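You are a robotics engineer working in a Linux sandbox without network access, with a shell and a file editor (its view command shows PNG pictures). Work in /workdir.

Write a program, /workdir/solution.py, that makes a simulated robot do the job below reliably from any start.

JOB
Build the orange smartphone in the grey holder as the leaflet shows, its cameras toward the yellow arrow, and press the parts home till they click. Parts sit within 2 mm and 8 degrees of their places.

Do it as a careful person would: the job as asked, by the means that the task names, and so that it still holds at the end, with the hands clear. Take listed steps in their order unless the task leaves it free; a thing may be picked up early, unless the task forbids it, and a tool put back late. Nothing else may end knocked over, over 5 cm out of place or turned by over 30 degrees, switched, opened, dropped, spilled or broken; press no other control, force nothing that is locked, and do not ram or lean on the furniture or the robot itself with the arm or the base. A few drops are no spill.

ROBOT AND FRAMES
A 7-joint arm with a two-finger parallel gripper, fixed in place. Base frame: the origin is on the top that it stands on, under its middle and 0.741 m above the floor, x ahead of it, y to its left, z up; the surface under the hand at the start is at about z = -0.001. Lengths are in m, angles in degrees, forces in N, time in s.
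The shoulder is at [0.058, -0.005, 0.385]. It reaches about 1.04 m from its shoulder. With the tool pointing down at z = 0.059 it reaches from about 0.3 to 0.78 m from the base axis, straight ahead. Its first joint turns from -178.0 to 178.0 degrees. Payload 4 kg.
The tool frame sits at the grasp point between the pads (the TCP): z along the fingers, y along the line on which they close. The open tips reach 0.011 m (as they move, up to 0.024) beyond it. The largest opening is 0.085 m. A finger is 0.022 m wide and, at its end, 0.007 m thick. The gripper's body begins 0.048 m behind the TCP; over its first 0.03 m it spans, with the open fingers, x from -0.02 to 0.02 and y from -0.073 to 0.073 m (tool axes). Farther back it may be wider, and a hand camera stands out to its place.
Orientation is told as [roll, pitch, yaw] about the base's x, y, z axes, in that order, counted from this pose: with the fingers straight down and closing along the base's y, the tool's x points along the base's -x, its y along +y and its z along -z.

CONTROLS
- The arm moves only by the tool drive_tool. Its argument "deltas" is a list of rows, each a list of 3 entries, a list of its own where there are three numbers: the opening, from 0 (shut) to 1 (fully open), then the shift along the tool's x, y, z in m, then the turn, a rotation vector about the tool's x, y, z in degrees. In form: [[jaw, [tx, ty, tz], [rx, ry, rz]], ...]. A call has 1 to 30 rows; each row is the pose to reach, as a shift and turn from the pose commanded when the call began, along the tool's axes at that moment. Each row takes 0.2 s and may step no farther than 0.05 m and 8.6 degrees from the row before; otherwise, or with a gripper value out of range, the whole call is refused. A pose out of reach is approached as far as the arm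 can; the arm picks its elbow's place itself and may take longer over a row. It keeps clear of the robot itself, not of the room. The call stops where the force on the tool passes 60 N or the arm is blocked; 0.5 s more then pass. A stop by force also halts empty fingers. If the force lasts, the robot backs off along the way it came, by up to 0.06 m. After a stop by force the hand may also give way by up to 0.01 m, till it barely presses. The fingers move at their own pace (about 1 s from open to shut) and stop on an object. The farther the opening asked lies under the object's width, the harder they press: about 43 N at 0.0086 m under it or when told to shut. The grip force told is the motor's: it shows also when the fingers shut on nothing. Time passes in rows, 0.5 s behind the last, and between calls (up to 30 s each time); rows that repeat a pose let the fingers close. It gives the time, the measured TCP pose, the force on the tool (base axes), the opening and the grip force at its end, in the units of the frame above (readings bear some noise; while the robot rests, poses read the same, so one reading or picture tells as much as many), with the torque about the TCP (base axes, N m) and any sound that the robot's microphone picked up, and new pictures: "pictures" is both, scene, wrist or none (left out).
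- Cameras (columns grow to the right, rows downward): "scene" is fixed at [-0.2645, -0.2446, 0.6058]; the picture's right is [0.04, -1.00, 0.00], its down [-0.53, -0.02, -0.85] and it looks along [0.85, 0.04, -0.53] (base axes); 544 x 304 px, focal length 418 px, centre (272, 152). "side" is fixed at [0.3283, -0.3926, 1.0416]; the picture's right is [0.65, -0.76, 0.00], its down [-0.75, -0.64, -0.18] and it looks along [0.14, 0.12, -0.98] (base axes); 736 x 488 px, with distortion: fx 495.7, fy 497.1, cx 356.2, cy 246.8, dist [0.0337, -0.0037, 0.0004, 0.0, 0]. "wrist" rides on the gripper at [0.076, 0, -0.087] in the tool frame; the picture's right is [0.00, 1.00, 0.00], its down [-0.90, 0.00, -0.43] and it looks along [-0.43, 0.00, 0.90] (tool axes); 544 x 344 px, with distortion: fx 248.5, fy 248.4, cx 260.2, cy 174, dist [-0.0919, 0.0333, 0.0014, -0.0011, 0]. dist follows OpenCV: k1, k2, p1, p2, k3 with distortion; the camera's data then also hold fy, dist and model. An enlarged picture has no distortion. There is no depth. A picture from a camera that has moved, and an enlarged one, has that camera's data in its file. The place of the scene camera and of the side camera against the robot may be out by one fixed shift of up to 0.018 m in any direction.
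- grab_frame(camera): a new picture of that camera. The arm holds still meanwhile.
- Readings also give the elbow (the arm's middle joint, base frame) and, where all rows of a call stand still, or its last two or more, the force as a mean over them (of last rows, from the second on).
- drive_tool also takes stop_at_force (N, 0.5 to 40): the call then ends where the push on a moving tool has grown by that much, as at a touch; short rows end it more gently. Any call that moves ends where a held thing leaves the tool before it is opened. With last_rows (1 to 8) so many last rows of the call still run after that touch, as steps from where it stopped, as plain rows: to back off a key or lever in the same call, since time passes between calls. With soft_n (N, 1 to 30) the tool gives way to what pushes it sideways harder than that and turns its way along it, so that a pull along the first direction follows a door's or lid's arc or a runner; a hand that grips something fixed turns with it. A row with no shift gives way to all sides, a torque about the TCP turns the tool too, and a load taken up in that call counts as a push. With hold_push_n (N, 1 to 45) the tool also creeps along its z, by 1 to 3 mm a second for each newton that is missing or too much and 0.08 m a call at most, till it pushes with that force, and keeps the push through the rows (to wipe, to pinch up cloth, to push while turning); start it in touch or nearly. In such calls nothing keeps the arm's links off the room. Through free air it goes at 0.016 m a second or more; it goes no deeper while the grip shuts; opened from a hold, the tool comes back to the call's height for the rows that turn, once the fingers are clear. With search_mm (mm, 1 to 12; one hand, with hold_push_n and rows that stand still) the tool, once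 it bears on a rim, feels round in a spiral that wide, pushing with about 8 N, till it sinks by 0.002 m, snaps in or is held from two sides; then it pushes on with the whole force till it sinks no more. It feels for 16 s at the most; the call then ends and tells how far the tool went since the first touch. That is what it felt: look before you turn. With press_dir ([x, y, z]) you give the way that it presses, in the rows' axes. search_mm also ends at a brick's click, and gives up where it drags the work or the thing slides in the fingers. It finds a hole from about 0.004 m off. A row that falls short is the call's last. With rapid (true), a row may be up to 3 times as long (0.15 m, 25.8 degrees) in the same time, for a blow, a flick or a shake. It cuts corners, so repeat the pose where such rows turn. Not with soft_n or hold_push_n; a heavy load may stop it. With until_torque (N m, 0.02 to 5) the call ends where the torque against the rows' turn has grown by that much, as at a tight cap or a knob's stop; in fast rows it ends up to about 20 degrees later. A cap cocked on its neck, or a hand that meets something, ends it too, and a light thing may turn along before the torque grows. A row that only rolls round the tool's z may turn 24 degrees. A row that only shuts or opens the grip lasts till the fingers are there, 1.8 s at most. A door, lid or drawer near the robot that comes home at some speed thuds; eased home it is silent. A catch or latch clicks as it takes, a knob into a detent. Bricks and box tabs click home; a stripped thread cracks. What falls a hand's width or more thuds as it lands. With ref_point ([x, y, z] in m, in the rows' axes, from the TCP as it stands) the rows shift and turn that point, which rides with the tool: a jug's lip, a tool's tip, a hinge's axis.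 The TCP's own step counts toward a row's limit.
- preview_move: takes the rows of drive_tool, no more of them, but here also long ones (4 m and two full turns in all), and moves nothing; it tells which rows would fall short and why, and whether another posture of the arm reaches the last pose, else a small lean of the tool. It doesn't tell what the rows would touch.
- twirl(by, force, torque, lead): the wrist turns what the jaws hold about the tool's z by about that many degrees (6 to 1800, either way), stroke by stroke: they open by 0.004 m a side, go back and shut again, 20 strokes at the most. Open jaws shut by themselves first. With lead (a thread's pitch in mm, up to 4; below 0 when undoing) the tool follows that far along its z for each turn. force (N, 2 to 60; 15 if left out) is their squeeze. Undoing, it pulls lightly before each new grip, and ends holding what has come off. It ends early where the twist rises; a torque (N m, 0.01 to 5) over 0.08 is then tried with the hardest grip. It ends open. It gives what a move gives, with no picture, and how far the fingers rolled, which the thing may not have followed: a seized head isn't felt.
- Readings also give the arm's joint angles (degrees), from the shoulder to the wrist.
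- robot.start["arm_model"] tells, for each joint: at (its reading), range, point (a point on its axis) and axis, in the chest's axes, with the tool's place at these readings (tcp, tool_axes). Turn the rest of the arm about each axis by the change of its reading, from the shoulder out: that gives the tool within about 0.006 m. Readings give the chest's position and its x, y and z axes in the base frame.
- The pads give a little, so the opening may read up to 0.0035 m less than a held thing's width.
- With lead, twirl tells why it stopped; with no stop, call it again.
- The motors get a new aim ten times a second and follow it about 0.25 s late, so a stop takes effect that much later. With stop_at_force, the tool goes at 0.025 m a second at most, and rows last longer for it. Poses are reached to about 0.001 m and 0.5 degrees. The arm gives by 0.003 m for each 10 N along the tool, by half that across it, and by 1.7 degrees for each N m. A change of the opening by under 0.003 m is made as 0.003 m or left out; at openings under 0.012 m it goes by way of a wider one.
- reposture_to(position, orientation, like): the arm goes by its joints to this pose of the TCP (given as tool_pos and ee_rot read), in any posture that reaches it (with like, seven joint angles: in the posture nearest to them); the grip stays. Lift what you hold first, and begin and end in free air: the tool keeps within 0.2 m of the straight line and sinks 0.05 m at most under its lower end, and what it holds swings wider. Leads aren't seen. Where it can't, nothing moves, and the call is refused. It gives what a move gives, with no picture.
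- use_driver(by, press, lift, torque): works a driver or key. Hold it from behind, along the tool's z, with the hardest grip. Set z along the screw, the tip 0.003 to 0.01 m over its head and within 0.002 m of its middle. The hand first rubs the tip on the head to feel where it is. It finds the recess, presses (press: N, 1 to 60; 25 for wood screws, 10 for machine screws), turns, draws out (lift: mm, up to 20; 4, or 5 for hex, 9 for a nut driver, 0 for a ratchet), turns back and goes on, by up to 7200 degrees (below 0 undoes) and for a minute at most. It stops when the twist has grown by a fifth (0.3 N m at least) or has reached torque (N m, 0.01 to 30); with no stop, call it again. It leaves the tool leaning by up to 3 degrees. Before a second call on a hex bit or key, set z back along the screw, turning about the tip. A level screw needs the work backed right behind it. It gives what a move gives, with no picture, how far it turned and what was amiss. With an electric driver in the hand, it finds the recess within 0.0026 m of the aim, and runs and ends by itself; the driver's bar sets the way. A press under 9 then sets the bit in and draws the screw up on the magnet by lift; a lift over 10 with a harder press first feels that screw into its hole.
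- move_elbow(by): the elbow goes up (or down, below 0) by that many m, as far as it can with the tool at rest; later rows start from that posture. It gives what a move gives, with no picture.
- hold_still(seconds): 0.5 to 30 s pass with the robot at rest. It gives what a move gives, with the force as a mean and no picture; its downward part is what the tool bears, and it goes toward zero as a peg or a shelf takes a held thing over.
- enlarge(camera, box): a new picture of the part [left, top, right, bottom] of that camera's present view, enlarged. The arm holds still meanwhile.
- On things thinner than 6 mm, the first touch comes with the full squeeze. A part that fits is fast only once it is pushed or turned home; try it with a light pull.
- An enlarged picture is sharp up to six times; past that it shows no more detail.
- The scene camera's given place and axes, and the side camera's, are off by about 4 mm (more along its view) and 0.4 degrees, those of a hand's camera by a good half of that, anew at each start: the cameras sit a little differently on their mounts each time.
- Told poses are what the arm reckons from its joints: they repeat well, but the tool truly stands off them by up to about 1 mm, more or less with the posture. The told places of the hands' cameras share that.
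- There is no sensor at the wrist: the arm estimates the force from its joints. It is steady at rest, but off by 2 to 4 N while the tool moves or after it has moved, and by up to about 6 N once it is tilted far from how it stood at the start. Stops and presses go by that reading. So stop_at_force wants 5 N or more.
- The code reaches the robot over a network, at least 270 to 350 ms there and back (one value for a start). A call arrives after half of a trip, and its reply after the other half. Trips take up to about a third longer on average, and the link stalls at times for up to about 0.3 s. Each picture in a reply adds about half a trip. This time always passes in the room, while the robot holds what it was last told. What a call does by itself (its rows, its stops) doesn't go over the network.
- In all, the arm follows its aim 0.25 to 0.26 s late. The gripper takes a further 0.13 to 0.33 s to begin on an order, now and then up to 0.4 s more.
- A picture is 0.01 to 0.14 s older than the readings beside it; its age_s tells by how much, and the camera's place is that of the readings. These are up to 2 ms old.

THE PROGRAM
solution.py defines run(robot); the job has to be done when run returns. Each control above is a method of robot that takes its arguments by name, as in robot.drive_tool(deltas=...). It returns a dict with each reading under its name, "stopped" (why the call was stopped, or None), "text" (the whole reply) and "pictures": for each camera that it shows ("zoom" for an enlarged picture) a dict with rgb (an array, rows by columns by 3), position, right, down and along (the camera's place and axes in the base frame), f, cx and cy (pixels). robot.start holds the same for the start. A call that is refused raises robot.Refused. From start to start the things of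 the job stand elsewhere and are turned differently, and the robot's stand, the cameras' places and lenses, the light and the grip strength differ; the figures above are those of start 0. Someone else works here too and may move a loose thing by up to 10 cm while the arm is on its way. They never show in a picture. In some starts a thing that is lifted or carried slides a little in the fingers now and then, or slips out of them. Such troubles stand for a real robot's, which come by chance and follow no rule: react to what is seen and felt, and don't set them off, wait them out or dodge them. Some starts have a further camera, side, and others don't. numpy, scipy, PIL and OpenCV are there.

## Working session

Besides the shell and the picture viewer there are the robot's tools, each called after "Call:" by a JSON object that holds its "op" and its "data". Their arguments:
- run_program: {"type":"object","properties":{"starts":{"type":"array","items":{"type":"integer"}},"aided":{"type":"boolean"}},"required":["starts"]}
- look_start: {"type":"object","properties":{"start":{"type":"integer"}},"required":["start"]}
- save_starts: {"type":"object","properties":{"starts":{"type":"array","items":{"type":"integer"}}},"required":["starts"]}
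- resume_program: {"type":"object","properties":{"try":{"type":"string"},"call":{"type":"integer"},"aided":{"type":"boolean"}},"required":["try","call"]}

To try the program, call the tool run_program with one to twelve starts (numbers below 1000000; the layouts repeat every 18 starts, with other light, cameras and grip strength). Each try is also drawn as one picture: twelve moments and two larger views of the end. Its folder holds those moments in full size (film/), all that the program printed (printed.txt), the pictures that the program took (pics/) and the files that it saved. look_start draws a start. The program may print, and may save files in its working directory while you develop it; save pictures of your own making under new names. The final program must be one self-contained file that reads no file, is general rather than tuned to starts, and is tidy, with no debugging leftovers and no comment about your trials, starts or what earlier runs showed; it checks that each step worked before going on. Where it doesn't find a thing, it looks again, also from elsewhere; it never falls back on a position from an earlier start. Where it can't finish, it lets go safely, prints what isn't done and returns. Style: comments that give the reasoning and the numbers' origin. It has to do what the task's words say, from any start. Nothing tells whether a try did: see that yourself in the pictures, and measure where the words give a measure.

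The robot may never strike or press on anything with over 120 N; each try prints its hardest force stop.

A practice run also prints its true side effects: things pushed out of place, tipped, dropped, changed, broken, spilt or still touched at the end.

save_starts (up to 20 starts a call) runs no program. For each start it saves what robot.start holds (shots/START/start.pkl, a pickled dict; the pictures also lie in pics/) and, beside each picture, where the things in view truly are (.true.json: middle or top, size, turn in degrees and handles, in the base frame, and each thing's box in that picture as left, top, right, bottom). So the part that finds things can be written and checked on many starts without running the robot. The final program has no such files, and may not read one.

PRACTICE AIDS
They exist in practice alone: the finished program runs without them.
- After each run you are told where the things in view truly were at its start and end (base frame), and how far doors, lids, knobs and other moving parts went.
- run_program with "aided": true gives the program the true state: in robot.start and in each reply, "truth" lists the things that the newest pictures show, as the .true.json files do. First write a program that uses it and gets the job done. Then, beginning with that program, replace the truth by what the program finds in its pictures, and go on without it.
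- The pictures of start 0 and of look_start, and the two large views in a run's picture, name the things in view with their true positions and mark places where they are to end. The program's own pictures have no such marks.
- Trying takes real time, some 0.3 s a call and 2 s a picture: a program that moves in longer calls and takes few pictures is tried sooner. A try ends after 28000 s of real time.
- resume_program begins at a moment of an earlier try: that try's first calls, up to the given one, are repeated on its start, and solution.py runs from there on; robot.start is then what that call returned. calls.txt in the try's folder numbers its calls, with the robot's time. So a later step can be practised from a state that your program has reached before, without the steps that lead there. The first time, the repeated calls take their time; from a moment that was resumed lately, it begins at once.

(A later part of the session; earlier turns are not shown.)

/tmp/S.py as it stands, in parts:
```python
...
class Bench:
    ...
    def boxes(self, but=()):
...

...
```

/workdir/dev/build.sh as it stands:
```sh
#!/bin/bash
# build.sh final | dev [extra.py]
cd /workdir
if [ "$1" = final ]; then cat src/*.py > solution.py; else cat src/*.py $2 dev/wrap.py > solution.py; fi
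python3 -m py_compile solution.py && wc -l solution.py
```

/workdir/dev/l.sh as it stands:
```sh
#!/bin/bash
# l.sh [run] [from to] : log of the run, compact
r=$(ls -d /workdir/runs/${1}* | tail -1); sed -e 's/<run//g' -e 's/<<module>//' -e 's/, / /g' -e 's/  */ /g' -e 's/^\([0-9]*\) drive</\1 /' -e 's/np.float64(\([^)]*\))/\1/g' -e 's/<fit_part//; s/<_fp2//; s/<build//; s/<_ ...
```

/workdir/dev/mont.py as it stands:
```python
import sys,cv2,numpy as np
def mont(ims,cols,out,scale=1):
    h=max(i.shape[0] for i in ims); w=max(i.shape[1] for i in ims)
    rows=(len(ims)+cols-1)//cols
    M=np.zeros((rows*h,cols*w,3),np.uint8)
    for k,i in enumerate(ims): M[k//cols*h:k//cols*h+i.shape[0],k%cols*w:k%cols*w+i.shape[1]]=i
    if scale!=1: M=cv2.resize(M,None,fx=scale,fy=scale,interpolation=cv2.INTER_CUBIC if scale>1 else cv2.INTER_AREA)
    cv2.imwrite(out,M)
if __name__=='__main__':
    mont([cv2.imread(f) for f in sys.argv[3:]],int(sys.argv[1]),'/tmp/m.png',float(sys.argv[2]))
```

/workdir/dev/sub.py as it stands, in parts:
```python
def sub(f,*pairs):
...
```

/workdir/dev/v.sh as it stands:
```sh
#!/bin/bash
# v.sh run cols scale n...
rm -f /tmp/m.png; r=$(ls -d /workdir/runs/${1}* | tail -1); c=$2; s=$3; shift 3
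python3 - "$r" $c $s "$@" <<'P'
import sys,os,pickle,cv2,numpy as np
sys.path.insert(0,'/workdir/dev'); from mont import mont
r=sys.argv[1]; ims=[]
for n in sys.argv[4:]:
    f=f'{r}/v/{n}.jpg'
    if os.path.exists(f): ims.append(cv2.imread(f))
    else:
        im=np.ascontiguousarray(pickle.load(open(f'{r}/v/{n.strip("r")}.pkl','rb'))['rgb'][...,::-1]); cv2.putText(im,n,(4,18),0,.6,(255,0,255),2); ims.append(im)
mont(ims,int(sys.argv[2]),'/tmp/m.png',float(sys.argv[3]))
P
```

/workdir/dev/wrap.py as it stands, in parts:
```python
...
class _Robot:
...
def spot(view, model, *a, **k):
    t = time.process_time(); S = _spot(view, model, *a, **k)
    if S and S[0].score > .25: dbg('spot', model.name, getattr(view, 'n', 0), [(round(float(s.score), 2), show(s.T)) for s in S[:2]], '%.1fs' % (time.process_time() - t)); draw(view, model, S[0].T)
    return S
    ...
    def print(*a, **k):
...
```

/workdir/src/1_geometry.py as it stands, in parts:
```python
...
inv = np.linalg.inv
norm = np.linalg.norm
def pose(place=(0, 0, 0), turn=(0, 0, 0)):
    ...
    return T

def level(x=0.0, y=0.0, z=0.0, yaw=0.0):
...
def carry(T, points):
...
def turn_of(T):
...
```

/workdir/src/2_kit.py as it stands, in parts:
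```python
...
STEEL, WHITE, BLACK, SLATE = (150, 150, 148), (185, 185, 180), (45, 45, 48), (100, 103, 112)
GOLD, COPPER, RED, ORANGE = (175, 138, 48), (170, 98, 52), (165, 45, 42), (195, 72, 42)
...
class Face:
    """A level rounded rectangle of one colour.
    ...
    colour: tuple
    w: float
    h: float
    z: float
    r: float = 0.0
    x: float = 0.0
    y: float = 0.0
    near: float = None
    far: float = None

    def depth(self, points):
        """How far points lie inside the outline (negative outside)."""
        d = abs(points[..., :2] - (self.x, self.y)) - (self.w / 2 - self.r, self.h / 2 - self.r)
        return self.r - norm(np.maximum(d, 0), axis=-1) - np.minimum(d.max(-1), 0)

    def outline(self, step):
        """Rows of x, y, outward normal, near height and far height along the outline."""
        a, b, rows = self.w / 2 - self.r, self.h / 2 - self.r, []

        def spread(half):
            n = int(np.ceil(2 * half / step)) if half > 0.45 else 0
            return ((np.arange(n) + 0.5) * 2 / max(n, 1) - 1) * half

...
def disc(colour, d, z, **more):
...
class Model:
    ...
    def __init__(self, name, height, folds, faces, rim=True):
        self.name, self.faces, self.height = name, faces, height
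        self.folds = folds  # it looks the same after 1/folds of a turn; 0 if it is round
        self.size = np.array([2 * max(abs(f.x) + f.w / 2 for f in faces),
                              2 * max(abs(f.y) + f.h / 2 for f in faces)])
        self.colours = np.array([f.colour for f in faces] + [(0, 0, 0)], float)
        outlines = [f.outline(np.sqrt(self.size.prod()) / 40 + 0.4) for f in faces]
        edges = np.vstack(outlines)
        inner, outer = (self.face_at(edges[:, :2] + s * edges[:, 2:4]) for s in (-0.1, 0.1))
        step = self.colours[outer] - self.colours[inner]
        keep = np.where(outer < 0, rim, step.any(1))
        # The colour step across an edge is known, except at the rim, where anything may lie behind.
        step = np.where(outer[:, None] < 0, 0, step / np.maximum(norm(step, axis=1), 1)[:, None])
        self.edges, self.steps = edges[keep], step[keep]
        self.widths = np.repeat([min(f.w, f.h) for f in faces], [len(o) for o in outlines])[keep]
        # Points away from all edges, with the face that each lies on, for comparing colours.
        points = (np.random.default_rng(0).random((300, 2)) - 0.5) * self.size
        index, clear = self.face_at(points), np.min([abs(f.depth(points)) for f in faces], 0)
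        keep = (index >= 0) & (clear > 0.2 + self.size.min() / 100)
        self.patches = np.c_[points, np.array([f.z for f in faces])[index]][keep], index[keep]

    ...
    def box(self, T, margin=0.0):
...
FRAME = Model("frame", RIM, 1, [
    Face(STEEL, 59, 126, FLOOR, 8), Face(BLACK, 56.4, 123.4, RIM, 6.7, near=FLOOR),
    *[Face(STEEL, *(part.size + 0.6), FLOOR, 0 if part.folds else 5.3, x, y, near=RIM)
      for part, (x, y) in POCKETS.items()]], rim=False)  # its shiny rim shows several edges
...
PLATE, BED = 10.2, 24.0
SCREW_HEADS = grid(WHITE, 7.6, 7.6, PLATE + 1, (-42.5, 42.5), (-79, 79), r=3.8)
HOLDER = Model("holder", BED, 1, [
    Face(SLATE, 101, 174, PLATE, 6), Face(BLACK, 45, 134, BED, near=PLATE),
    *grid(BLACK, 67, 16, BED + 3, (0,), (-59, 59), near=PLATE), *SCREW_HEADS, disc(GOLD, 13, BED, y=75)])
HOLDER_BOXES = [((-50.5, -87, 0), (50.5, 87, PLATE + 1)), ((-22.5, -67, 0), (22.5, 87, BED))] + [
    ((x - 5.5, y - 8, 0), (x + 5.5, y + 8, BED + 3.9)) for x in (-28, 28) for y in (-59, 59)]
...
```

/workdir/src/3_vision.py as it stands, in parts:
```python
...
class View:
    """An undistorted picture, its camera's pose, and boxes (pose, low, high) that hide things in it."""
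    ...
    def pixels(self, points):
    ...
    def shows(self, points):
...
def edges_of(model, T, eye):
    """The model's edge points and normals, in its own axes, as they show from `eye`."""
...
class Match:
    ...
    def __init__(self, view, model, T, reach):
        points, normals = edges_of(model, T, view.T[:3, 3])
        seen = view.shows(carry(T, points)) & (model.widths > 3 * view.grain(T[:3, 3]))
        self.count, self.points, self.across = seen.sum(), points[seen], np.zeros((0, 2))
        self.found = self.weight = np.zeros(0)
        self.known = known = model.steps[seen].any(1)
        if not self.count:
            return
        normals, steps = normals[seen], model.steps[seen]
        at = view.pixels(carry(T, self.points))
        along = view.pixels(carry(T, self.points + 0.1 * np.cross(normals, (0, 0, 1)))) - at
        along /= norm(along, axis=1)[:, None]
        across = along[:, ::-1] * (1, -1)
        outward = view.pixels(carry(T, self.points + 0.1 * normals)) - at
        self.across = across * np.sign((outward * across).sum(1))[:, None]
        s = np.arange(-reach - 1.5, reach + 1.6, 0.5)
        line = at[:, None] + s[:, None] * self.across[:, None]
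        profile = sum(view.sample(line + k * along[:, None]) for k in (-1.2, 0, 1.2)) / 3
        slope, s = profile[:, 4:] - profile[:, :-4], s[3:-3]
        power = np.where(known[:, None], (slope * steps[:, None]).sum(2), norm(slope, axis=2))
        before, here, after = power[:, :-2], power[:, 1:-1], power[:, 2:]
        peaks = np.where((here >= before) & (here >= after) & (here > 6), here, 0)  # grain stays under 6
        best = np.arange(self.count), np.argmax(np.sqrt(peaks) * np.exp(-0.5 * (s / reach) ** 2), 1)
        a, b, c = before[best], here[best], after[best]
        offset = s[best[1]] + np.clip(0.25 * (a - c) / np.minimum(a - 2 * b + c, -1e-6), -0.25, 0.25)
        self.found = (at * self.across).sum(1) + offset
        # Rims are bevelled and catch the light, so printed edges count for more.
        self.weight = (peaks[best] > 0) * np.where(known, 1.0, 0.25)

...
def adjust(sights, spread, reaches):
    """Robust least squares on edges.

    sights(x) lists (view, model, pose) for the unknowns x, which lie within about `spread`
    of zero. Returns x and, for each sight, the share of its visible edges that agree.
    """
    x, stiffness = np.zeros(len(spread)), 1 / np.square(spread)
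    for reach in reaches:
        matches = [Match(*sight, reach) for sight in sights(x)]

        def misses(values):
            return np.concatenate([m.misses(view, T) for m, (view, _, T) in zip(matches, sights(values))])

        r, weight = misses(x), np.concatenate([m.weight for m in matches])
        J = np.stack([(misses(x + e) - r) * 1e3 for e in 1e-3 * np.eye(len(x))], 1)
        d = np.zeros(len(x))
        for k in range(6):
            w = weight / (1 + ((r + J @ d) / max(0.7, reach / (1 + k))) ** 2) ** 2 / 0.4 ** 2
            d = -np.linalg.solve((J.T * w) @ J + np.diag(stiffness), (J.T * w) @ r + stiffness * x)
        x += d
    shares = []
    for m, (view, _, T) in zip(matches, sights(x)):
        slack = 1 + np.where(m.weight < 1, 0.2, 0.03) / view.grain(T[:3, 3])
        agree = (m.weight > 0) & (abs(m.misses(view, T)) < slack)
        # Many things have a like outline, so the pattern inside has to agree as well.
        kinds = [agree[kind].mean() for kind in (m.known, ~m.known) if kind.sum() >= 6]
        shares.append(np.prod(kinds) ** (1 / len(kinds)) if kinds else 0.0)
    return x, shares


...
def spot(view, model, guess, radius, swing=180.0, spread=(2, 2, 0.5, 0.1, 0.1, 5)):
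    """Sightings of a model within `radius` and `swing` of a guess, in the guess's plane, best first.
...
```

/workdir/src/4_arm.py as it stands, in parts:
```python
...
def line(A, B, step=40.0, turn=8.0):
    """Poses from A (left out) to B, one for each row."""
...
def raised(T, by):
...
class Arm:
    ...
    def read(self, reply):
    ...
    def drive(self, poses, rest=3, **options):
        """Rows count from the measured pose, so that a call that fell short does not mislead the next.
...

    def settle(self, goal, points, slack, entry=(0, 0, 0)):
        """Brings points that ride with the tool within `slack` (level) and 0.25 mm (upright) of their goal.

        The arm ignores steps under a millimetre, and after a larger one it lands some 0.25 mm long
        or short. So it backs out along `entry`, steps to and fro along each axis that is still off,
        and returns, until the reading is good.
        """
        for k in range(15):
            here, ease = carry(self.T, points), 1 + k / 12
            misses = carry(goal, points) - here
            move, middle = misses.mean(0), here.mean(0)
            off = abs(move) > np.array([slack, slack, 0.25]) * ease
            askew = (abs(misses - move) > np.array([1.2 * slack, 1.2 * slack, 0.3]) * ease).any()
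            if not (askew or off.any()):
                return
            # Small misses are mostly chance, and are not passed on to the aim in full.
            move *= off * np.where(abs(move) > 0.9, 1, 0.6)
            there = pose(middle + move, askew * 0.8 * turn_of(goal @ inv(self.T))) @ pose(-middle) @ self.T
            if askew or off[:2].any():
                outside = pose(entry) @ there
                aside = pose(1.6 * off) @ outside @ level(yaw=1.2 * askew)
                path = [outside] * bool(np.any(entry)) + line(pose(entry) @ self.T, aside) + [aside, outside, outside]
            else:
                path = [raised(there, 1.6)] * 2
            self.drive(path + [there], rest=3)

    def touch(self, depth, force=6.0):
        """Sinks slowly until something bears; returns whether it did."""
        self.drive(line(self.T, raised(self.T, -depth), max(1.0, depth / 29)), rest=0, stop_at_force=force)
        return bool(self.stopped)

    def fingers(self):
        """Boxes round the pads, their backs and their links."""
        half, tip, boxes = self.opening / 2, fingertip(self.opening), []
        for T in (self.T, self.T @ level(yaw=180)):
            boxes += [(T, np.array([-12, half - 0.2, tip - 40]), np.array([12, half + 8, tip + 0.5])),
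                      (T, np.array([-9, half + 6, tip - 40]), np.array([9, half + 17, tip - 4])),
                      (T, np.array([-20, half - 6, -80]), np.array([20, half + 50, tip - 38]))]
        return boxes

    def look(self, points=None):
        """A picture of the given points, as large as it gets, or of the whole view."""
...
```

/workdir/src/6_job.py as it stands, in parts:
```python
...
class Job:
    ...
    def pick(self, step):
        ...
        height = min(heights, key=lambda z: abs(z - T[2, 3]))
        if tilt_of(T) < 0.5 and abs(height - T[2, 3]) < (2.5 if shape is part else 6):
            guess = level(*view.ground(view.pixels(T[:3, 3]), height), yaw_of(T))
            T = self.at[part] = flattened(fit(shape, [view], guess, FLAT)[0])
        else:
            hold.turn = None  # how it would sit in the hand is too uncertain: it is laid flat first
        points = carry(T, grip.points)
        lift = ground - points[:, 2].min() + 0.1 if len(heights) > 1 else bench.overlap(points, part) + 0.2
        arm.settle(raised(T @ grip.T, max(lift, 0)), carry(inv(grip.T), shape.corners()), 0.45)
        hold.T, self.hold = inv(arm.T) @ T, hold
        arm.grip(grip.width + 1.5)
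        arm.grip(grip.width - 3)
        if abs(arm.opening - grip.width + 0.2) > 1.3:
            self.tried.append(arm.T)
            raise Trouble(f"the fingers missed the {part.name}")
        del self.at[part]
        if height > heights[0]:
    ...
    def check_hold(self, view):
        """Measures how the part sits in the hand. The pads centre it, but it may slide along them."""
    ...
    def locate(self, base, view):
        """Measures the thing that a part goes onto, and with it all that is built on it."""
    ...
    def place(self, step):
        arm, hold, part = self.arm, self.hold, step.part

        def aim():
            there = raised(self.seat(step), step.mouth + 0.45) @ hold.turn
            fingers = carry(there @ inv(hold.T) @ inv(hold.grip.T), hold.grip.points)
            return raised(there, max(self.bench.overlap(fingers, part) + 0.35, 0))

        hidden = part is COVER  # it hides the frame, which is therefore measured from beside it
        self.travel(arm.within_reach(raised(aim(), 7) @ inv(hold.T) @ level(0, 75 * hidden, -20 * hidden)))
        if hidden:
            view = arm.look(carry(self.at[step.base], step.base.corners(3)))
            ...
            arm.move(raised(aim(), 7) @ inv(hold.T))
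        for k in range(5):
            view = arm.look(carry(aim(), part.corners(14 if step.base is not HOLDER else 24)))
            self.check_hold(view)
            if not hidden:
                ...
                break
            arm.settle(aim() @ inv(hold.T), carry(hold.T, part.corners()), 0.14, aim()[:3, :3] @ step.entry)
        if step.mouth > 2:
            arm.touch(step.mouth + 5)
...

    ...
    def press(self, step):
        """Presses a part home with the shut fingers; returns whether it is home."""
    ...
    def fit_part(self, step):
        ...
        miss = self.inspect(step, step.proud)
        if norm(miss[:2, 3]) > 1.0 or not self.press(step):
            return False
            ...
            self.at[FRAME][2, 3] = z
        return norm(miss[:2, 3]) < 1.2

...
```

View /tmp/m.png

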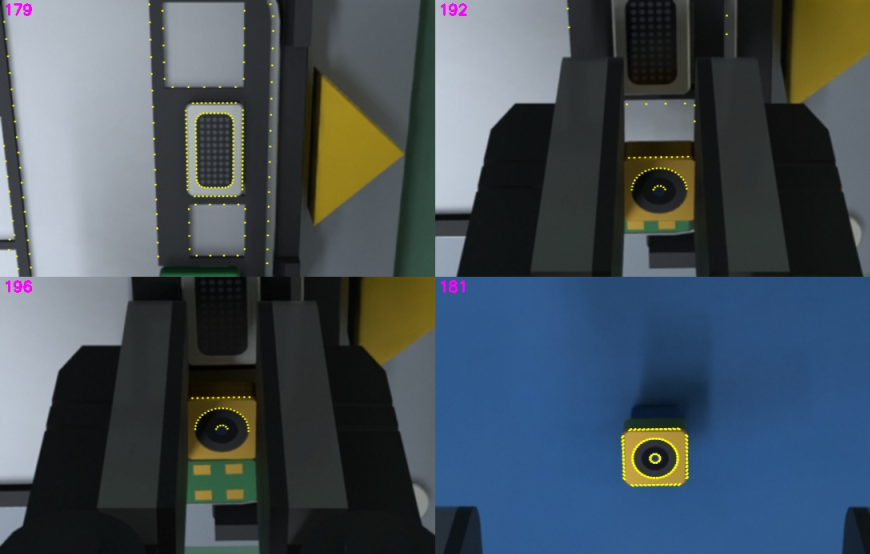

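```bash
cd /workdir && dev/l.sh 023_start13 303 352 | grep -v "settle<" | cut -c1-170 | head -70
```

```text
303 follow<move<travel 4 t 653.3 [348.1 -47.1 54.1] [-0.4 0.0 144.6] F [0.1 0.1 0.3] o 10.7 20.8 [-11 46 -1 136 -15 -2 -10] 
304 look<place {box: [207 169 316 238]}
 # spot memory card reader 304 [(0.81 [347.08 -46.65 30.06 -125.33 0.21]) (0.71 [346.26 -47.81 30.05 -125.37 0.14])] 0.0s
 # RES hold 304 [ 0.4 -1.09 0.16] [-0.04 -0.2 0.07] o 10.7
 # fit locate frame [304] [373.81 -39.02 18.66 -125.74 0.0] d [-0.4 0.36 0. ] [-0. 0. 0.07] share 0.84
307 look<place {box: [206 177 319 248]}
 # spot memory card reader 307 [(0.8 [349.05 -46.84 22.66 -125.19 0.16]) (0.62 [350.25 -47.68 22.66 -125.07 0.24])] 0.0s
 # RES hold 307 [ 0.41 -0.62 0.16] [-0.01 -0.25 0.21] o 10.7
 # fit locate frame [307] [373.76 -38.77 18.66 -125.88 0.0] d [-0.18 -0.18 -0. ] [-0. 0. -0.14] share 0.82
313 look<place {box: [206 176 319 248]}
 # spot memory card reader 313 [(0.85 [348.39 -45.89 22.76 -125.71 0.32]) (0.66 [349.2 -44.75 22.76 -125.75 0.34])] 0.0s
 # RES hold 313 [ 0.06 -1.07 0.16] [-0.01 -0.08 -0.31] o 10.7
 # fit locate frame [313] [373.55 -38.9 18.66 -125.8 0.0] d [ 0.22 -0.1 0. ] [-0. 0. 0.08] share 0.78
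>>> the arm stopped: stopped in row 3: the held thing left the tool; the commanded pose is now the measured one; trying again
320 follow<move<recover 4 t 689.5 [349.6 -45.3 69.5] [-0.4 0.0 144.6] F [-0.9 0.0 -0.7] o 8.0 0.0 
 # RES ====== memory card reader call 320 real 630
321 follow<travel<oversee 19 t 694.1 [355.6 -47.3 310.0] [0.1 -0.1 81.0] F [-1.6 0.8 -0.5] o 0.0 32.5 [9 6 20 120 -2 54 -86] 
322 look<oversee<survey {box: [0 0 544 344]}
323 look<survey {box: [175 45 355 159]}
 # spot memory card reader 323 [(0.87 [344.04 -48.37 5.42 56.77 0.0]) (0.58 [342.76 -44.11 0.32 57.87 0.0])] 0.0s
 # spot memory card reader 323 [(0.74 [286.87 -111.14 0.36 143.49 0.0]) (0.61 [289.17 -112.2 7.49 145.46 0.0])] 0.0s
 # spot memory card reader 323 [(0.75 [344.74 -43.51 -0.18 149.11 0.0]) (0.7 [347.1 -45.18 0.99 151.22 0.0])] 0.0s
 # spot memory card reader 323 [(0.87 [344.04 -48.37 5.42 56.77 0.0]) (0.75 [344.74 -43.51 -0.18 149.11 0.0])] 0.4s
 # spot memory card reader 323 [(1.0 [286.87 -111.14 0.36 143.49 0.0])] 0.0s
 # spot memory card reader 323 [(0.93 [344.08 -48.73 8.7 58.87 0.0])] 0.0s
 # spot memory card reader 323 [(0.5 [369.63 -61.58 1.2 54.13 0.0])] 0.0s
 # spot memory card reader 323 [(1.0 [286.87 -111.14 0.36 143.49 0.0]) (0.93 [344.08 -48.73 8.7 58.87 0.0])] 0.3s
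 # spot memory card reader 323 [(0.88 [326.17 9.86 1.86 52.96 0.0])] 0.0s
 # spot memory card reader 323 [(0.98 [349.05 -52.12 0.83 56.59 0.0])] 0.0s
 # spot memory card reader 323 [(0.81 [331.77 9.29 1.06 49.96 0.0]) (0.79 [330.14 6.94 1.33 49.98 0.0])] 0.0s
 # spot memory card reader 323 [(0.98 [349.05 -52.12 0.83 56.59 0.0]) (0.88 [326.17 9.86 1.86 52.96 0.0])] 0.4s
 # spot memory card reader 323 [(0.89 [325.19 9.41 2.63 54.0 0.0]) (0.86 [325.93 10.51 2.38 53.66 0.0])] 0.0s
 # spot memory card reader 323 [(0.73 [348.35 -42.07 1.72 144.11 0.0])] 0.0s
 # spot memory card reader 323 [(0.77 [305.09 -29.64 -0.34 144.74 0.0])] 0.0s
 # spot memory card reader 323 [(0.89 [325.19 9.41 2.63 54.0 0.0]) (0.77 [305.09 -29.64 -0.34 144.74 0.0])] 0.4s
324 look<survey {box: [63 4 265 131]}
 # spot memory card reader 324 [(0.59 [419.59 -67.75 0.76 144.66 0.0]) (0.47 [422.47 -63.67 0.58 145.69 0.0])] 0.0s
 # spot memory card reader 324 [(0.62 [419.37 -65.35 0.23 144.47 0.0]) (0.62 [418.17 -66.91 1.21 144.26 0.0])] 0.0s
 # spot memory card reader 324 [(0.7 [410.33 -198.04 3.67 55.05 0.0]) (0.47 [408.96 -200.47 2.53 55.07 0.0])] 0.0s
 # spot memory card reader 324 [(0.7 [410.33 -198.04 3.67 55.05 0.0]) (0.62 [419.37 -65.35 0.23 144.47 0.0])] 0.4s
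 # spot memory card reader 324 [(0.79 [420.88 -66.14 -0.74 144.64 0.0]) (0.77 [419.59 -67.75 0.76 144.66 0.0])] 0.0s
 # spot memory card reader 324 [(0.54 [537.39 -195.7 2.67 32.36 0.0]) (0.46 [538.95 -198.31 2.99 32.8 0.0])] 0.0s
 # spot memory card reader 324 [(0.39 [550.29 -213.35 1.49 27.33 0.0]) (0.31 [548.64 -211.43 0.77 34.2 0.0])] 0.0s
 # spot memory card reader 324 [(0.79 [420.88 -66.14 -0.74 144.64 0.0]) (0.54 [537.39 -195.7 2.67 32.36 0.0])] 0.4s
 # spot memory card reader 324 [(0.46 [424.21 -70.59 1.03 54.19 0.0])] 0.0s
 # spot memory card reader 324 [(0.49 [423.43 -70.15 1.5 55.22 0.0]) (0.44 [422.22 -73.33 0.99 54.42 0.0])] 0.0s
 # spot memory card reader 324 [(0.81 [547.87 -162.56 1.44 40.16 0.0])] 0.0s
 # spot memory card reader 324 [(0.81 [547.87 -162.56 1.44 40.16 0.0]) (0.49 [423.43 -70.15 1.5 55.22 0.0])] 0.4s
 # spot memory card reader 324 [(0.74 [423.53 -71.15 2.46 49.64 0.0]) (0.74 [423.59 -71.12 2.13 49.63 0.0])] 0.0s
 # spot memory card reader 324 [(0.91 [548.0 -152.43 -0.96 39.76 0.0])] 0.0s
 # spot memory card reader 324 [(0.85 [547.5 -163.98 2.46 39.73 0.0])] 0.0s
 # spot memory card reader 324 [(0.91 [548.0 -152.43 -0.96 39.76 0.0]) (0.85 [547.5 -163.98 2.46 39.73 0.0])] 0.4s
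325 look<survey {box: [274 5 475 132]}
 # spot memory card reader 325 [(0.81 [286.88 -111.22 0.14 145.9 0.0])] 0.0s
 # spot memory card reader 325 [(0.67 [198.12 -74.56 3.14 55.37 0.0]) (0.58 [195.76 -72.94 3.12 55.38 0.0])] 0.0s
 # spot memory card reader 325 [(0.56 [224.74 -93.25 2.57 55.23 0.0]) (0.39 [222.46 -91.92 0.9 54.98 0.0])] 0.0s
 # spot memory card reader 325 [(0.81 [286.88 -111.22 0.14 145.9 0.0]) (0.67 [198.12 -74.56 3.14 55.37 0.0])] 0.4s
 # spot memory card reader 325 [(1.0 [286.88 -111.22 0.14 145.9 0.0])] 0.0s
 # spot memory card reader 325 [(0.74 [195.8 -72.95 3.22 55.37 0.0]) (0.39 [197.66 -70.94 0.13 54.26 0.0])] 0.0s
 # spot memory card reader 325 [(0.5 [210.78 -49.81 0.82 55.69 0.0]) (0.25 [208.53 -52.9 0.61 55.9 0.0])] 0.0s
 # spot memory card reader 325 [(1.0 [286.88 -111.22 0.14 145.9 0.0]) (0.74 [195.8 -72.95 3.22 55.37 0.0])] 0.3s
 # spot memory card reader 325 [(0.59 [194.41 -71.17 0.54 55.31 0.0])] 0.0s
 # spot memory card reader 325 [(0.81 [302.77 -19.47 -0.27 52.64 0.0])] 0.0s
 # spot memory card reader 325 [(0.41 [284.98 -67.79 -0.22 144.95 0.0])] 0.0s
 # spot memory card reader 325 [(0.81 [302.77 -19.47 -0.27 52.64 0.0]) (0.59 [194.41 -71.17 0.54 55.31 0.0])] 0.4s
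 # spot memory card reader 325 [(0.58 [194.55 -69.64 1.69 55.38 0.0])] 0.0s
 # spot memory card reader 325 [(0.79 [303.11 -17.88 -0.12 52.47 0.0]) (0.79 [300.81 -20.77 -0.62 54.05 0.0])] 0.0s
 # spot memory card reader 325 [(0.41 [285.62 -68.16 -0.38 144.84 0.0]) (0.41 [284.48 -67.36 -0.27 144.8 0.0])] 0.0s
 # spot memory card reader 325 [(0.79 [303.11 -17.88 -0.12 52.47 0.0]) (0.58 [194.55 -69.64 1.69 55.38 0.0])] 0.4s
326 follow<travel<oversee 9 t 703.6 [316.3 -156.6 310.4] [0.0 0.1 58.4] F [-0.4 0.2 0.0] o 0.0 32.7 [-4 6 30 120 -4 54 -85] 
```

```bash
cd /workdir && dev/l.sh 023_start3 84 126 | grep -v "settle<" | cut -c1-170 | head -70
```

```text
84 look<inspect {box: [71 0 447 237]}
 # spot frame 84 [(0.99 [390.1 14.06 15.68 -123.35 0.06])] 0.0s
 # fit locate holder [84] [388.87 13.51 -8.33 -123.42 0.01] d [ 0.61 -0.22 0. ] [-0. -0.01 -0.15] share 0.53
 # RES inspect 84 frame [-1.14 0.73 0.01 0.07 0.06]
 # RES ====== frame call 84 real 176
 # RES plan frame 0 [390.1 14.06 15.68 -123.35 0.06] (w 59.0 yaw -90 shift 0.0 lean 0 foot -0.4 turn 0 doubts 0)
85 follow<travel<travel 7 t 191.4 [389.7 14.6 66.1] [0.1 -0.2 146.6] F [0.3 0.4 0.2] o 85.2 0.0 [-11 46 -18 128 60 14 -94] 
86 look<examine<pick {box: [77 44 441 275]}
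 # spot frame 86 [(0.36 [390.31 12.69 6.54 -122.18 11.06]) (0.28 [379.21 20.01 8.64 -121.46 8.72])] 0.2s
 # spot frame 86 [(0.82 [389.4 14.45 15.04 -123.33 0.43]) (0.32 [389.54 14.25 14.34 56.32 2.26])] 0.2s
 # spot frame 86 [(0.82 [389.4 14.45 15.04 -123.33 0.43]) (0.35 [389.25 14.53 14.53 56.78 1.62])] 0.2s
 # fit examine frame [86] [389.45 14.42 15.19 -123.33 0.26] d [-0.01 0.06 0.14] [-0.25 -0.07 -0. ] share 0.94
 # RES plan frame 0 [389.45 14.42 15.19 -123.33 0.0] (w 59.0 yaw -90 shift 0.0 lean 0 foot -0.4 turn 0 doubts 0)
87 follow<pick 7 t 194.7 [389.7 14.5 38.1] [0.0 0.0 146.6] F [-0.5 0.6 -0.5] o 64.4 0.1 
88 touch<pick 22 {stop_at_force: 6.0} t 200.1 [389.3 14.6 19.3] [0.1 0.0 146.5] F [0.0 0.4 -0.3] o 64.4 0.2 row 22 
92 grip<pick 1 t 207.6 [390.0 14.4 33.4] [0.0 0.0 146.6] F [0.4 1.4 1.3] o 60.4 0.0 
93 grip<pick 1 t 209.2 [390.1 14.3 33.6] [0.0 0.0 146.5] F [0.9 0.2 1.5] o 58.8 17.0 
94 pick 8 t 211.6 [389.2 14.5 66.5] [0.0 0.0 146.6] F [1.5 1.5 -0.7] o 58.8 16.5 
95 follow<travel<travel 14 t 215.7 [621.9 148.3 67.0] [-0.1 0.2 149.9] F [-0.8 -0.2 -0.3] o 58.8 16.6 [-3 65 -36 76 42 52 -73] 
96 follow<move<travel 5 t 217.5 [621.0 147.8 16.1] [0.2 -0.1 149.9] F [1.3 1.2 -0.8] o 58.8 16.4 [-2 70 -33 75 44 48 -74] 
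97 touch<lay_aside 17 {stop_at_force: 6.0} t 220.3 [621.0 147.6 10.6] [0.2 -0.1 149.9] F [0.3 1.7 0.9] o 58.8 16.6 row 10 
98 grip<let_go<lay_aside 1 t 221.7 [621.3 147.7 10.6] [0.1 -0.1 149.9] F [0.8 1.5 1.9] o 63.2 0.1 
99 rise<let_go<lay_aside 5 t 223.5 [621.6 148.5 22.2] [0.1 -0.1 149.9] F [0.2 2.0 -0.6] o 63.2 0.1 
 # RES ====== frame call 99 real 202
 # RES plan frame 0 [620.39 147.55 -7.71 -120.03 0.22] (w 59.0 yaw -90 shift 0.0 lean 0 foot -0.4 turn 0 doubts 0)
100 follow<travel<travel 7 t 225.8 [620.6 147.0 66.9] [0.1 -0.1 149.9] F [0.8 0.2 -0.1] o 85.2 0.1 [-2 65 -34 76 41 52 -72] 
101 look<examine<pick {box: [96 48 420 253]}
 # spot frame 101 [(0.89 [621.08 147.43 -9.05 -119.97 0.48]) (0.4 [620.9 147.56 -10.04 60.04 0.48])] 0.2s
 # spot frame 101 [(0.41 [623.87 145.39 -1.57 -121.93 4.27]) (0.22 [614.49 151.03 2.46 -120.95 6.34])] 0.2s
 # spot frame 101 [(0.89 [621.08 147.43 -9.05 -119.97 0.48]) (0.4 [620.9 147.56 -10.03 60.04 0.47])] 0.2s
 # fit examine frame [101] [621.17 147.4 -8.82 -119.97 0.22] d [-0.01 0.09 0.23] [-0.21 -0.07 -0. ] share 1.00
 # RES plan frame 0 [621.17 147.4 -8.82 -119.97 0.0] (w 59.0 yaw -90 shift 0.0 lean 0 foot -0.4 turn 0 doubts 0)
102 follow<pick 8 t 229.3 [620.8 148.0 13.3] [0.2 -0.1 149.9] F [1.3 1.2 0.0] o 64.4 0.1 
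103 touch<pick 22 {stop_at_force: 6.0} t 231.9 [620.8 147.4 9.3] [0.1 -0.1 149.9] F [-0.5 -0.4 1.3] o 64.4 0.0 row 9y 
 # fit pick frame [101] [621.39 147.3 -8.23 -119.96 0.09] d [-0.02 -0.02 -0. ] [ 0.06 -0.06 0.01] share 0.98
105 grip<pick 1 t 235.8 [621.5 147.4 10.5] [0.1 -0.1 149.9] F [0.2 0.6 0.9] o 61.2 0.0 
106 grip<pick 1 t 237.0 [621.5 147.5 10.7] [0.1 -0.1 149.9] F [-0.3 0.6 1.5] o 58.8 16.1 
107 pick 11 t 240.0 [620.9 147.2 66.4] [0.1 -0.1 149.9] F [0.1 0.8 -1.0] o 58.8 19.8 
108 follow<travel<travel 14 t 243.6 [389.3 14.4 66.7] [0.3 0.0 146.4] F [0.0 0.2 -1.4] o 58.8 19.2 [-9 46 -16 128 58 13 -93] 
109 follow<move<travel 4 t 245.2 [388.5 12.9 48.0] [-0.1 -0.1 146.4] F [1.4 1.1 -1.0] o 58.8 19.5 [-5 48 -9 129 61 8 -95] 
110 look<place {box: [26 21 486 312]}
 # spot frame 110 [(0.73 [388.33 12.79 29.26 -123.45 0.33])] 0.0s
 # RES hold 110 [ 0.22 -0.05 -0.29] [0.4 0.03 0.15] o 58.8
 # fit locate holder [110] [389.85 14.16 -8.33 -123.51 0.02] d [-1.09 0.46 0. ] [ 0.02 0. -0.09] share 0.46
115 look<place {box: [20 19 498 321]}
 # spot frame 115 [(0.74 [389.97 14.14 21.95 -123.43 0.16])] 0.0s
 # RES hold 115 [ 0.21 -0.03 -0.3 ] [0.42 0.06 0.17] o 58.8
 # fit locate holder [115] [389.36 13.69 -8.33 -123.25 0.01] d [ 0.66 -0.15 0. ] [0.01 0. 0.26] share 0.36
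122 look<place {box: [20 19 498 321]}
 # spot frame 122 [(0.74 [389.24 13.75 22.13 -123.14 0.15])] 0.0s
 # RES hold 122 [ 0.27 -0.03 -0.31] [0.43 0.06 0.16] o 58.8
 # fit locate holder [122] [389.71 13.73 -8.32 -123.29 0.01] d [-0.23 0.27 0. ] [-0.01 -0. -0.04] share 0.26
>>> the arm stopped: stopped in row 4: the held thing left the tool; the commanded pose is now the measured one; trying again
125 follow<move<recover 4 t 277.6 [391.5 15.1 66.9] [0.1 -0.5 146.4] F [0.0 1.9 -0.5] o 56.4 0.0 
 # RES ====== frame call 125 real 255
126 follow<travel<oversee 18 t 282.0 [391.7 15.7 309.8] [0.0 0.0 92.7] F [0.2 0.1 -0.8] o 0.0 35.3 [-34 15 -44 114 12 56 -104] 
```

```bash
cd /workdir && dev/l.sh 023_start13 299 319 | grep -v "^ #" | cut -c1-130; dev/l.sh 023_start3 111 124 | grep -v "^ #" | cut -c1-130; sed -i 's/if S and S\[0\].score > .25: dbg/if S and S[0].score > .25 and not any(f.name in ("survey", "find_holder") for f in traceback.extract_stack()): dbg/' dev/wrap.py; dev/v.sh 023_start13 3 0.7 307 313 338 
```

```text
299 grip<pick 1 t 644.0 [473.9 198.2 29.4] [-0.3 0.1 158.5] F [0.4 1.0 1.1] o 12.7 0.2 
300 grip<pick 1 t 645.3 [473.9 198.2 29.3] [-0.3 0.1 158.5] F [0.6 1.0 1.1] o 10.7 21.1 
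301 pick 9 t 647.9 [473.1 198.7 70.0] [-0.3 0.1 158.5] F [-1.2 1.5 -1.1] o 10.7 20.4 
302 follow<travel<travel 15 t 651.7 [349.2 -47.3 70.2] [0.1 0.1 144.6] F [-0.5 0.2 0.0] o 10.7 20.8 [-9 43 1 136 -15 1 -11] 
303 follow<move<travel 4 t 653.3 [348.1 -47.1 54.1] [-0.4 0.0 144.6] F [0.1 0.1 0.3] o 10.7 20.8 [-11 46 -1 136 -15 -2 -10] 
304 look<place {box: [207 169 316 238]}
305 settle<place 9 t 656.6 [349.3 -47.7 46.8] [-0.4 0.0 144.6] F [0.1 -0.4 1.4] o 10.7 21.0 
306 settle<place 9 t 659.2 [349.7 -47.0 46.7] [-0.4 0.0 144.6] F [-1.0 -1.1 1.3] o 10.7 20.8 
307 look<place {box: [206 177 319 248]}
308 settle<place 9 t 662.4 [349.4 -46.8 46.4] [-0.4 0.0 144.6] F [-1.3 0.3 0.1] o 10.7 20.6 
309 settle<place 9 t 665.0 [349.4 -46.5 47.5] [-0.4 0.0 144.6] F [0.1 -0.5 1.4] o 10.7 20.6 
310 settle<place 9 t 667.7 [349.1 -46.3 47.2] [-0.4 0.0 144.6] F [-0.9 -0.2 -0.2] o 10.7 20.1 
311 settle<place 9 t 670.4 [349.5 -46.6 47.0] [-0.4 0.0 144.6] F [-1.1 0.3 0.2] o 10.7 20.5 
312 settle<place 9 t 673.0 [349.2 -46.6 46.8] [-0.4 0.0 144.6] F [-1.4 1.1 0.8] o 10.7 20.6 
313 look<place {box: [206 176 319 248]}
314 settle<place 9 t 676.2 [348.7 -47.1 46.9] [-0.4 0.0 144.6] F [-1.6 0.9 0.7] o 10.7 21.1 
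315 settle<place 9 t 678.8 [349.2 -47.0 46.9] [-0.4 0.0 144.6] F [-0.8 1.2 -0.6] o 10.7 20.5 
316 settle<place 9 t 681.5 [349.3 -47.2 47.1] [-0.4 0.0 144.6] F [0.5 0.8 0.4] o 10.7 20.5 
317 settle<place 9 t 684.1 [348.7 -46.9 47.0] [-0.4 0.0 144.6] F [-1.4 -0.5 1.6] o 10.7 20.5 
318 settle<place 9 t 686.7 [349.2 -46.9 46.8] [-0.4 0.0 144.6] F [0.2 0.7 -0.2] o 10.7 20.5 
319 settle<place 9 t 687.8 [349.3 -46.0 51.1] [-0.4 0.0 144.6] F [-0.8 0.4 0.1] o 7.5 0.1 row 3: the held thing left the tool; th 
>>> the arm stopped: stopped in row 3: the held thing left the tool; the commanded pose is now the measured one; trying again
111 settle<place 9 t 248.3 [390.5 14.3 40.7] [-0.1 -0.4 146.4] F [0.3 0.9 0.0] o 58.8 19.4 
112 settle<place 9 t 250.9 [390.1 14.5 40.5] [-0.1 -0.4 146.4] F [1.4 1.2 -1.0] o 58.8 19.7 
113 settle<place 9 t 253.5 [390.5 14.2 41.2] [-0.1 -0.4 146.4] F [1.0 0.2 -0.3] o 58.8 19.3 
114 settle<place 9 t 256.1 [390.2 14.2 40.7] [-0.1 -0.4 146.4] F [0.1 0.2 -0.9] o 58.8 18.0 
115 look<place {box: [20 19 498 321]}
116 settle<place 9 t 259.2 [389.6 14.2 40.5] [0.0 -0.3 146.4] F [1.3 0.8 0.1] o 58.8 18.1 
117 settle<place 9 t 261.8 [389.6 13.7 40.4] [0.0 -0.3 146.7] F [1.7 1.5 0.2] o 58.8 17.5 
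118 settle<place 6 t 263.8 [389.8 14.0 40.6] [0.0 -0.3 146.7] F [-0.5 2.6 -1.6] o 58.8 18.2 
119 settle<place 9 t 266.4 [389.4 13.7 41.3] [0.0 -0.3 146.7] F [3.1 0.1 -0.8] o 58.8 17.9 
120 settle<place 9 t 269.0 [389.8 13.9 41.0] [0.0 -0.3 146.7] F [0.0 1.6 -1.8] o 58.8 18.3 
121 settle<place 9 t 271.6 [389.5 13.9 40.9] [0.0 -0.3 146.7] F [0.2 0.0 0.2] o 58.8 18.5 
122 look<place {box: [20 19 498 321]}
123 settle<place 9 t 274.7 [389.7 13.4 40.8] [0.1 -0.6 146.4] F [1.5 1.8 -1.5] o 58.8 18.5 
124 settle<place 9 t 276.0 [391.9 15.4 45.2] [0.2 -0.6 146.4] F [0.2 0.7 -0.9] o 53.6 0.0 row 4: the held thing left the tool; th 
>>> the arm stopped: stopped in row 4: the held thing left the tool; the commanded pose is now the measured one; trying again
```

View /tmp/m.png

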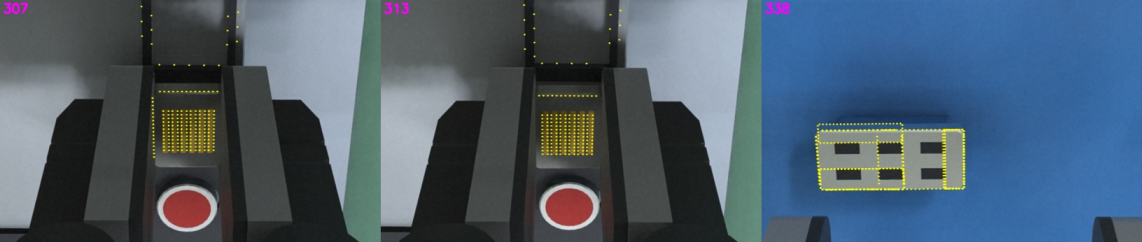

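```bash
cd /workdir && dev/l.sh 023_start3 50 56 | grep -E "holder|look" | cut -c1-150; python3 - <<'E'
import sys,pickle; sys.path.insert(0,'dev')
exec(open('src/1_geometry.py').read()+open('src/2_kit.py').read()+open('src/3_vision.py').read())
from mont import mont
ims=[]
for n,T in ((55,None),(110,level(389.85,14.16,-8.33,-123.51))):
    d=pickle.load(open(f'runs/023_start3/v/{n}.pkl','rb')); v=View.__new__(View); v.__dict__=d; v.rgb=v.rgb.astype(np.float32)
    T=spot(v,HOLDER,level(389.85,14.16,-8.33,-123.51),5,3,(2,2,.01,.1,.1,5))[0].T; print(T[:3,3])
    im=cv2.resize(v.rgb[...,::-1],None,fx=2,fy=2,interpolation=cv2.INTER_CUBIC); im=np.clip(255*(np.clip(im,0,255)/255)**.6,0,255).astype(np.uint8)
    P=carry(T,edges_of(HOLDER,T,v.T[:3,3])[0])
    for p in v.pixels(P)[v.shows(P)]: cv2.circle(im,tuple(int(round((x*2+.5)*16)) for x in p),16,(0,255,255),-1,cv2.LINE_AA,4)
    ims.append(im)
cv2.imwrite('/tmp/m.png',np.vstack([ims[0][60:520],ims[1][:600]]))
E
```

```text
50 look<examine<prepare {box: [73 54 436 284]}
55 look<prepare<_prep2 {box: [0 0 544 344]}
 # spot holder 55 [(0.75 [390.28 13.72 -8.33 -123.27 0.06]) (0.37 [377.05 22.44 -8.34 -123.41 0.04])] 0.1s
[390.27866218  13.72120075  -8.32758242]
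[389.87348644  14.04641237  -8.32903702]
```

View /tmp/m.png

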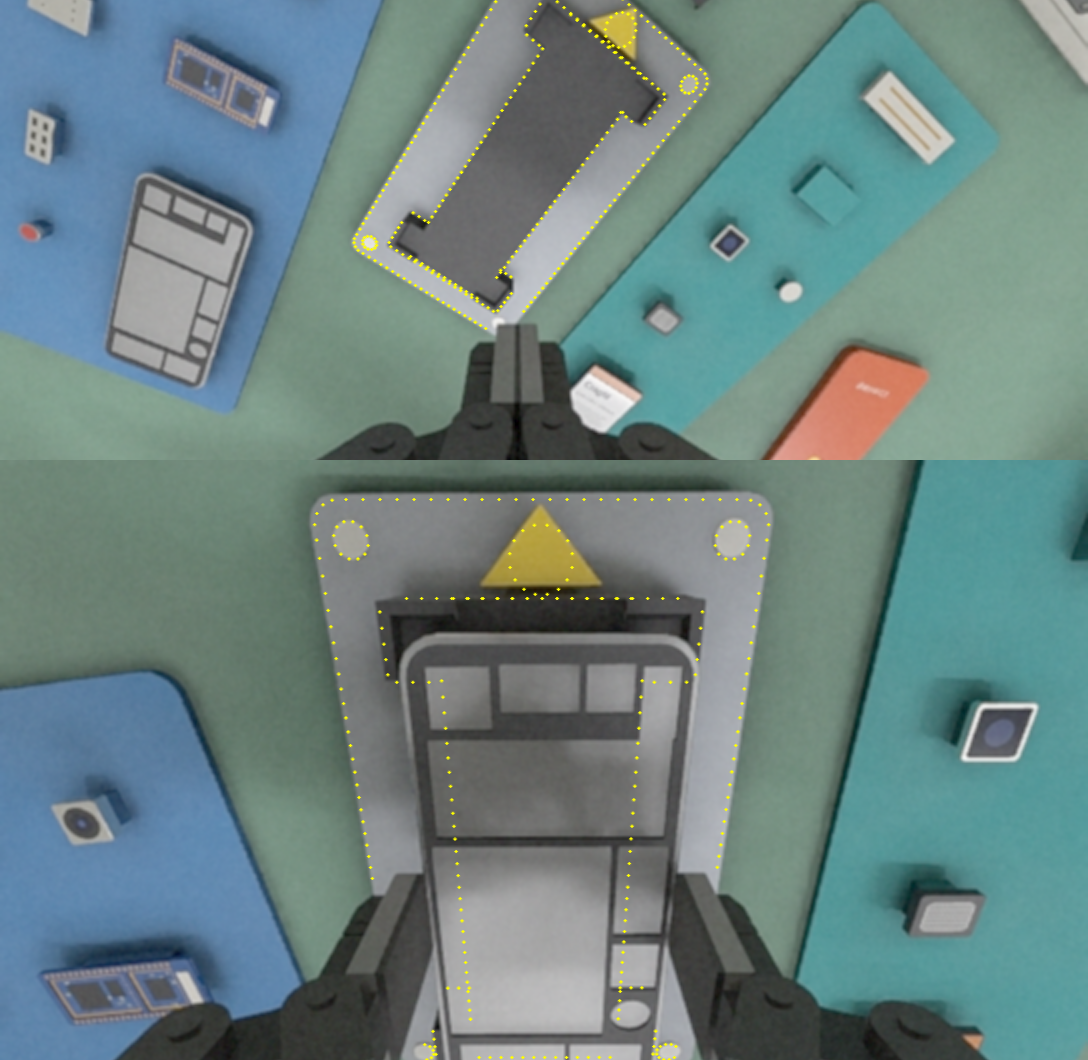

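```bash
cd /workdir && cat dev/sub.py && python3 - <<'E'
exec(open('dev/sub.py').read())
sub('src/2_kit.py',
'''    far: float = None

''','''    far: float = None
    exact: bool = True  # whether the outline is true to the thing

''',
'if half > 0.45 else 0','if half > 0.35 else 0',
'''for f in faces]
        edges = np.vstack(outlines)''','''for f in faces if f.exact]
        edges = np.vstack(outlines)''',
'np.repeat([min(f.w, f.h) for f in faces], ','np.repeat([min(f.w, f.h) for f in faces if f.exact], ',
'Face(SLATE, 101, 174, PLATE, 6)','Face(SLATE, 101, 174, PLATE, 6, near=0)',
'''*SCREW_HEADS, disc(GOLD, 13, BED, y=75)])''','''*SCREW_HEADS,
    disc(GOLD, 13, BED, y=75, exact=False)])''')
sub('src/3_vision.py',
'''        self.known = known = model.steps[seen].any(1)
''','''        known, side = model.steps[seen].any(1), np.argmax(np.c_[normals, -normals][seen], 1)
        # Many things have a like outline, so the pattern inside has to agree as well; if there is none, every side.
        self.kinds = (known, ~known) if len(model.faces) > 1 else [side == k for k in set(side)]
''',
'''        # Many things have a like outline, so the pattern inside has to agree as well.
        kinds = [agree[kind].mean() for kind in (m.known, ~m.known) if kind.sum() >= 6]
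        shares.append(np.prod(kinds) ** (1 / len(kinds)) if kinds else 0.0)''',
'''        worst = sorted(agree[kind].mean() for kind in m.kinds if kind.sum() >= 4)[:2]
        shares.append(np.sqrt(worst[0] * worst[-1]) if worst else 0.0)''')
sub('src/4_arm.py',
('    def settle(self','    def touch('),
'''    def jog(self, goal, points, slack, entry=(0, 0, 0)):
        """One try at bringing points that ride with the tool within `slack` (x, y, z) of their goal.

        The arm ignores steps under a millimetre, and after a larger one it lands some 0.25 mm long
        or short. So it backs out along `entry`, steps to and fro along each axis that is still off,
        and comes back. Returns whether it had to.
        """
        here = carry(self.T, points)
        misses = carry(goal, points) - here
        move, middle = misses.mean(0), here.mean(0)
        off = abs(move) > slack
        askew = (abs(misses - move) > np.maximum(slack, 0.2)).any()
        if not (askew or off.any()):
            return False
        move *= off * np.where(abs(move) > 0.9, 1, 0.7)  # small misses are partly chance
        there = pose(middle + move, askew * 0.8 * turn_of(goal @ inv(self.T))) @ pose(-middle) @ self.T
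        if askew or off[:2].any():
            outside = pose(entry) @ there
            aside = pose(1.6 * off) @ outside @ level(yaw=1.2 * askew)
            path = [outside] * bool(np.any(entry)) + line(pose(entry) @ self.T, aside) + [aside, outside, outside]
        else:
            path = [raised(there, 1.6)] * 2
        self.drive(path + [there])
        return True

    def settle(self, goal, points, slack, entry=(0, 0, 0)):
        for k in range(12):
            if not self.jog(goal, points, np.multiply(slack, 1 + k / 10), entry):
                return

''',
'(T, np.array([-20, half - 6, -80])','(T, np.array([-20, max(half - 6, min(half, 9)), -80])')
sub('src/6_job.py',
'shape.corners()), 0.45)','shape.corners()), (0.45, 0.45, 0.25))',
('        for k in range(5):\n            view = arm.look(carry(aim()','        if step.mouth > 2'),
'''        for k in range(10):
            view = arm.look(carry(aim(), part.corners(24)))
            self.check_hold(view)
            if not hidden:
                view.boxes.append(part.box(arm.T @ hold.T, 1))
                self.locate(step.base, view)
            # The seats leave 0.3 mm all round, and the bevels a little more.
            miss = abs(carry(inv(aim()) @ arm.T @ hold.T, part.corners()) - part.corners()).max(0)
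            if k and miss[:2].max() < 0.22 + 0.02 * k and miss[2] < 0.6 + 0.1 * k:
                break
            goal, corners, entry = aim() @ inv(hold.T), carry(hold.T, part.corners()), aim()[:3, :3] @ step.entry
            arm.jog(goal, corners, (0.13, 0.13, 0.35), entry)
            arm.settle(goal, corners, (0.3, 0.3, 0.35), entry)
''',
'step.mouth + 0.45','step.mouth + 0.55',
'''        if norm(miss[:2, 3]) > 1.0 or not self.press(step):''','''        if norm(miss[:2, 3]) > 1.0 + (step.part is FRAME) or not self.press(step):''',
'return norm(miss[:2, 3]) < 1.2','return norm(miss[:2, 3]) < 1.2 + (step.part is FRAME)',
'part.corners(14 if step.base is not HOLDER else 24)))\n        sightings','part.corners(18)))\n        sightings')
E
echo '{"tries":4}' > dev/cfg.json; dev/build.sh dev
```

```text
def sub(f,*pairs):
    f='/workdir/'+f; s=open(f).read()
    for a,b in zip(pairs[::2],pairs[1::2]):
        if isinstance(a,tuple): i=s.index(a[0]); j=s.index(a[1],i) if a[1] else len(s); s=s[:i]+b+s[j:]
        else: assert s.count(a)==1,(f,a,s.count(a)); s=s.replace(a,b)
    open(f,'w').write(s)
1353 solution.py
```

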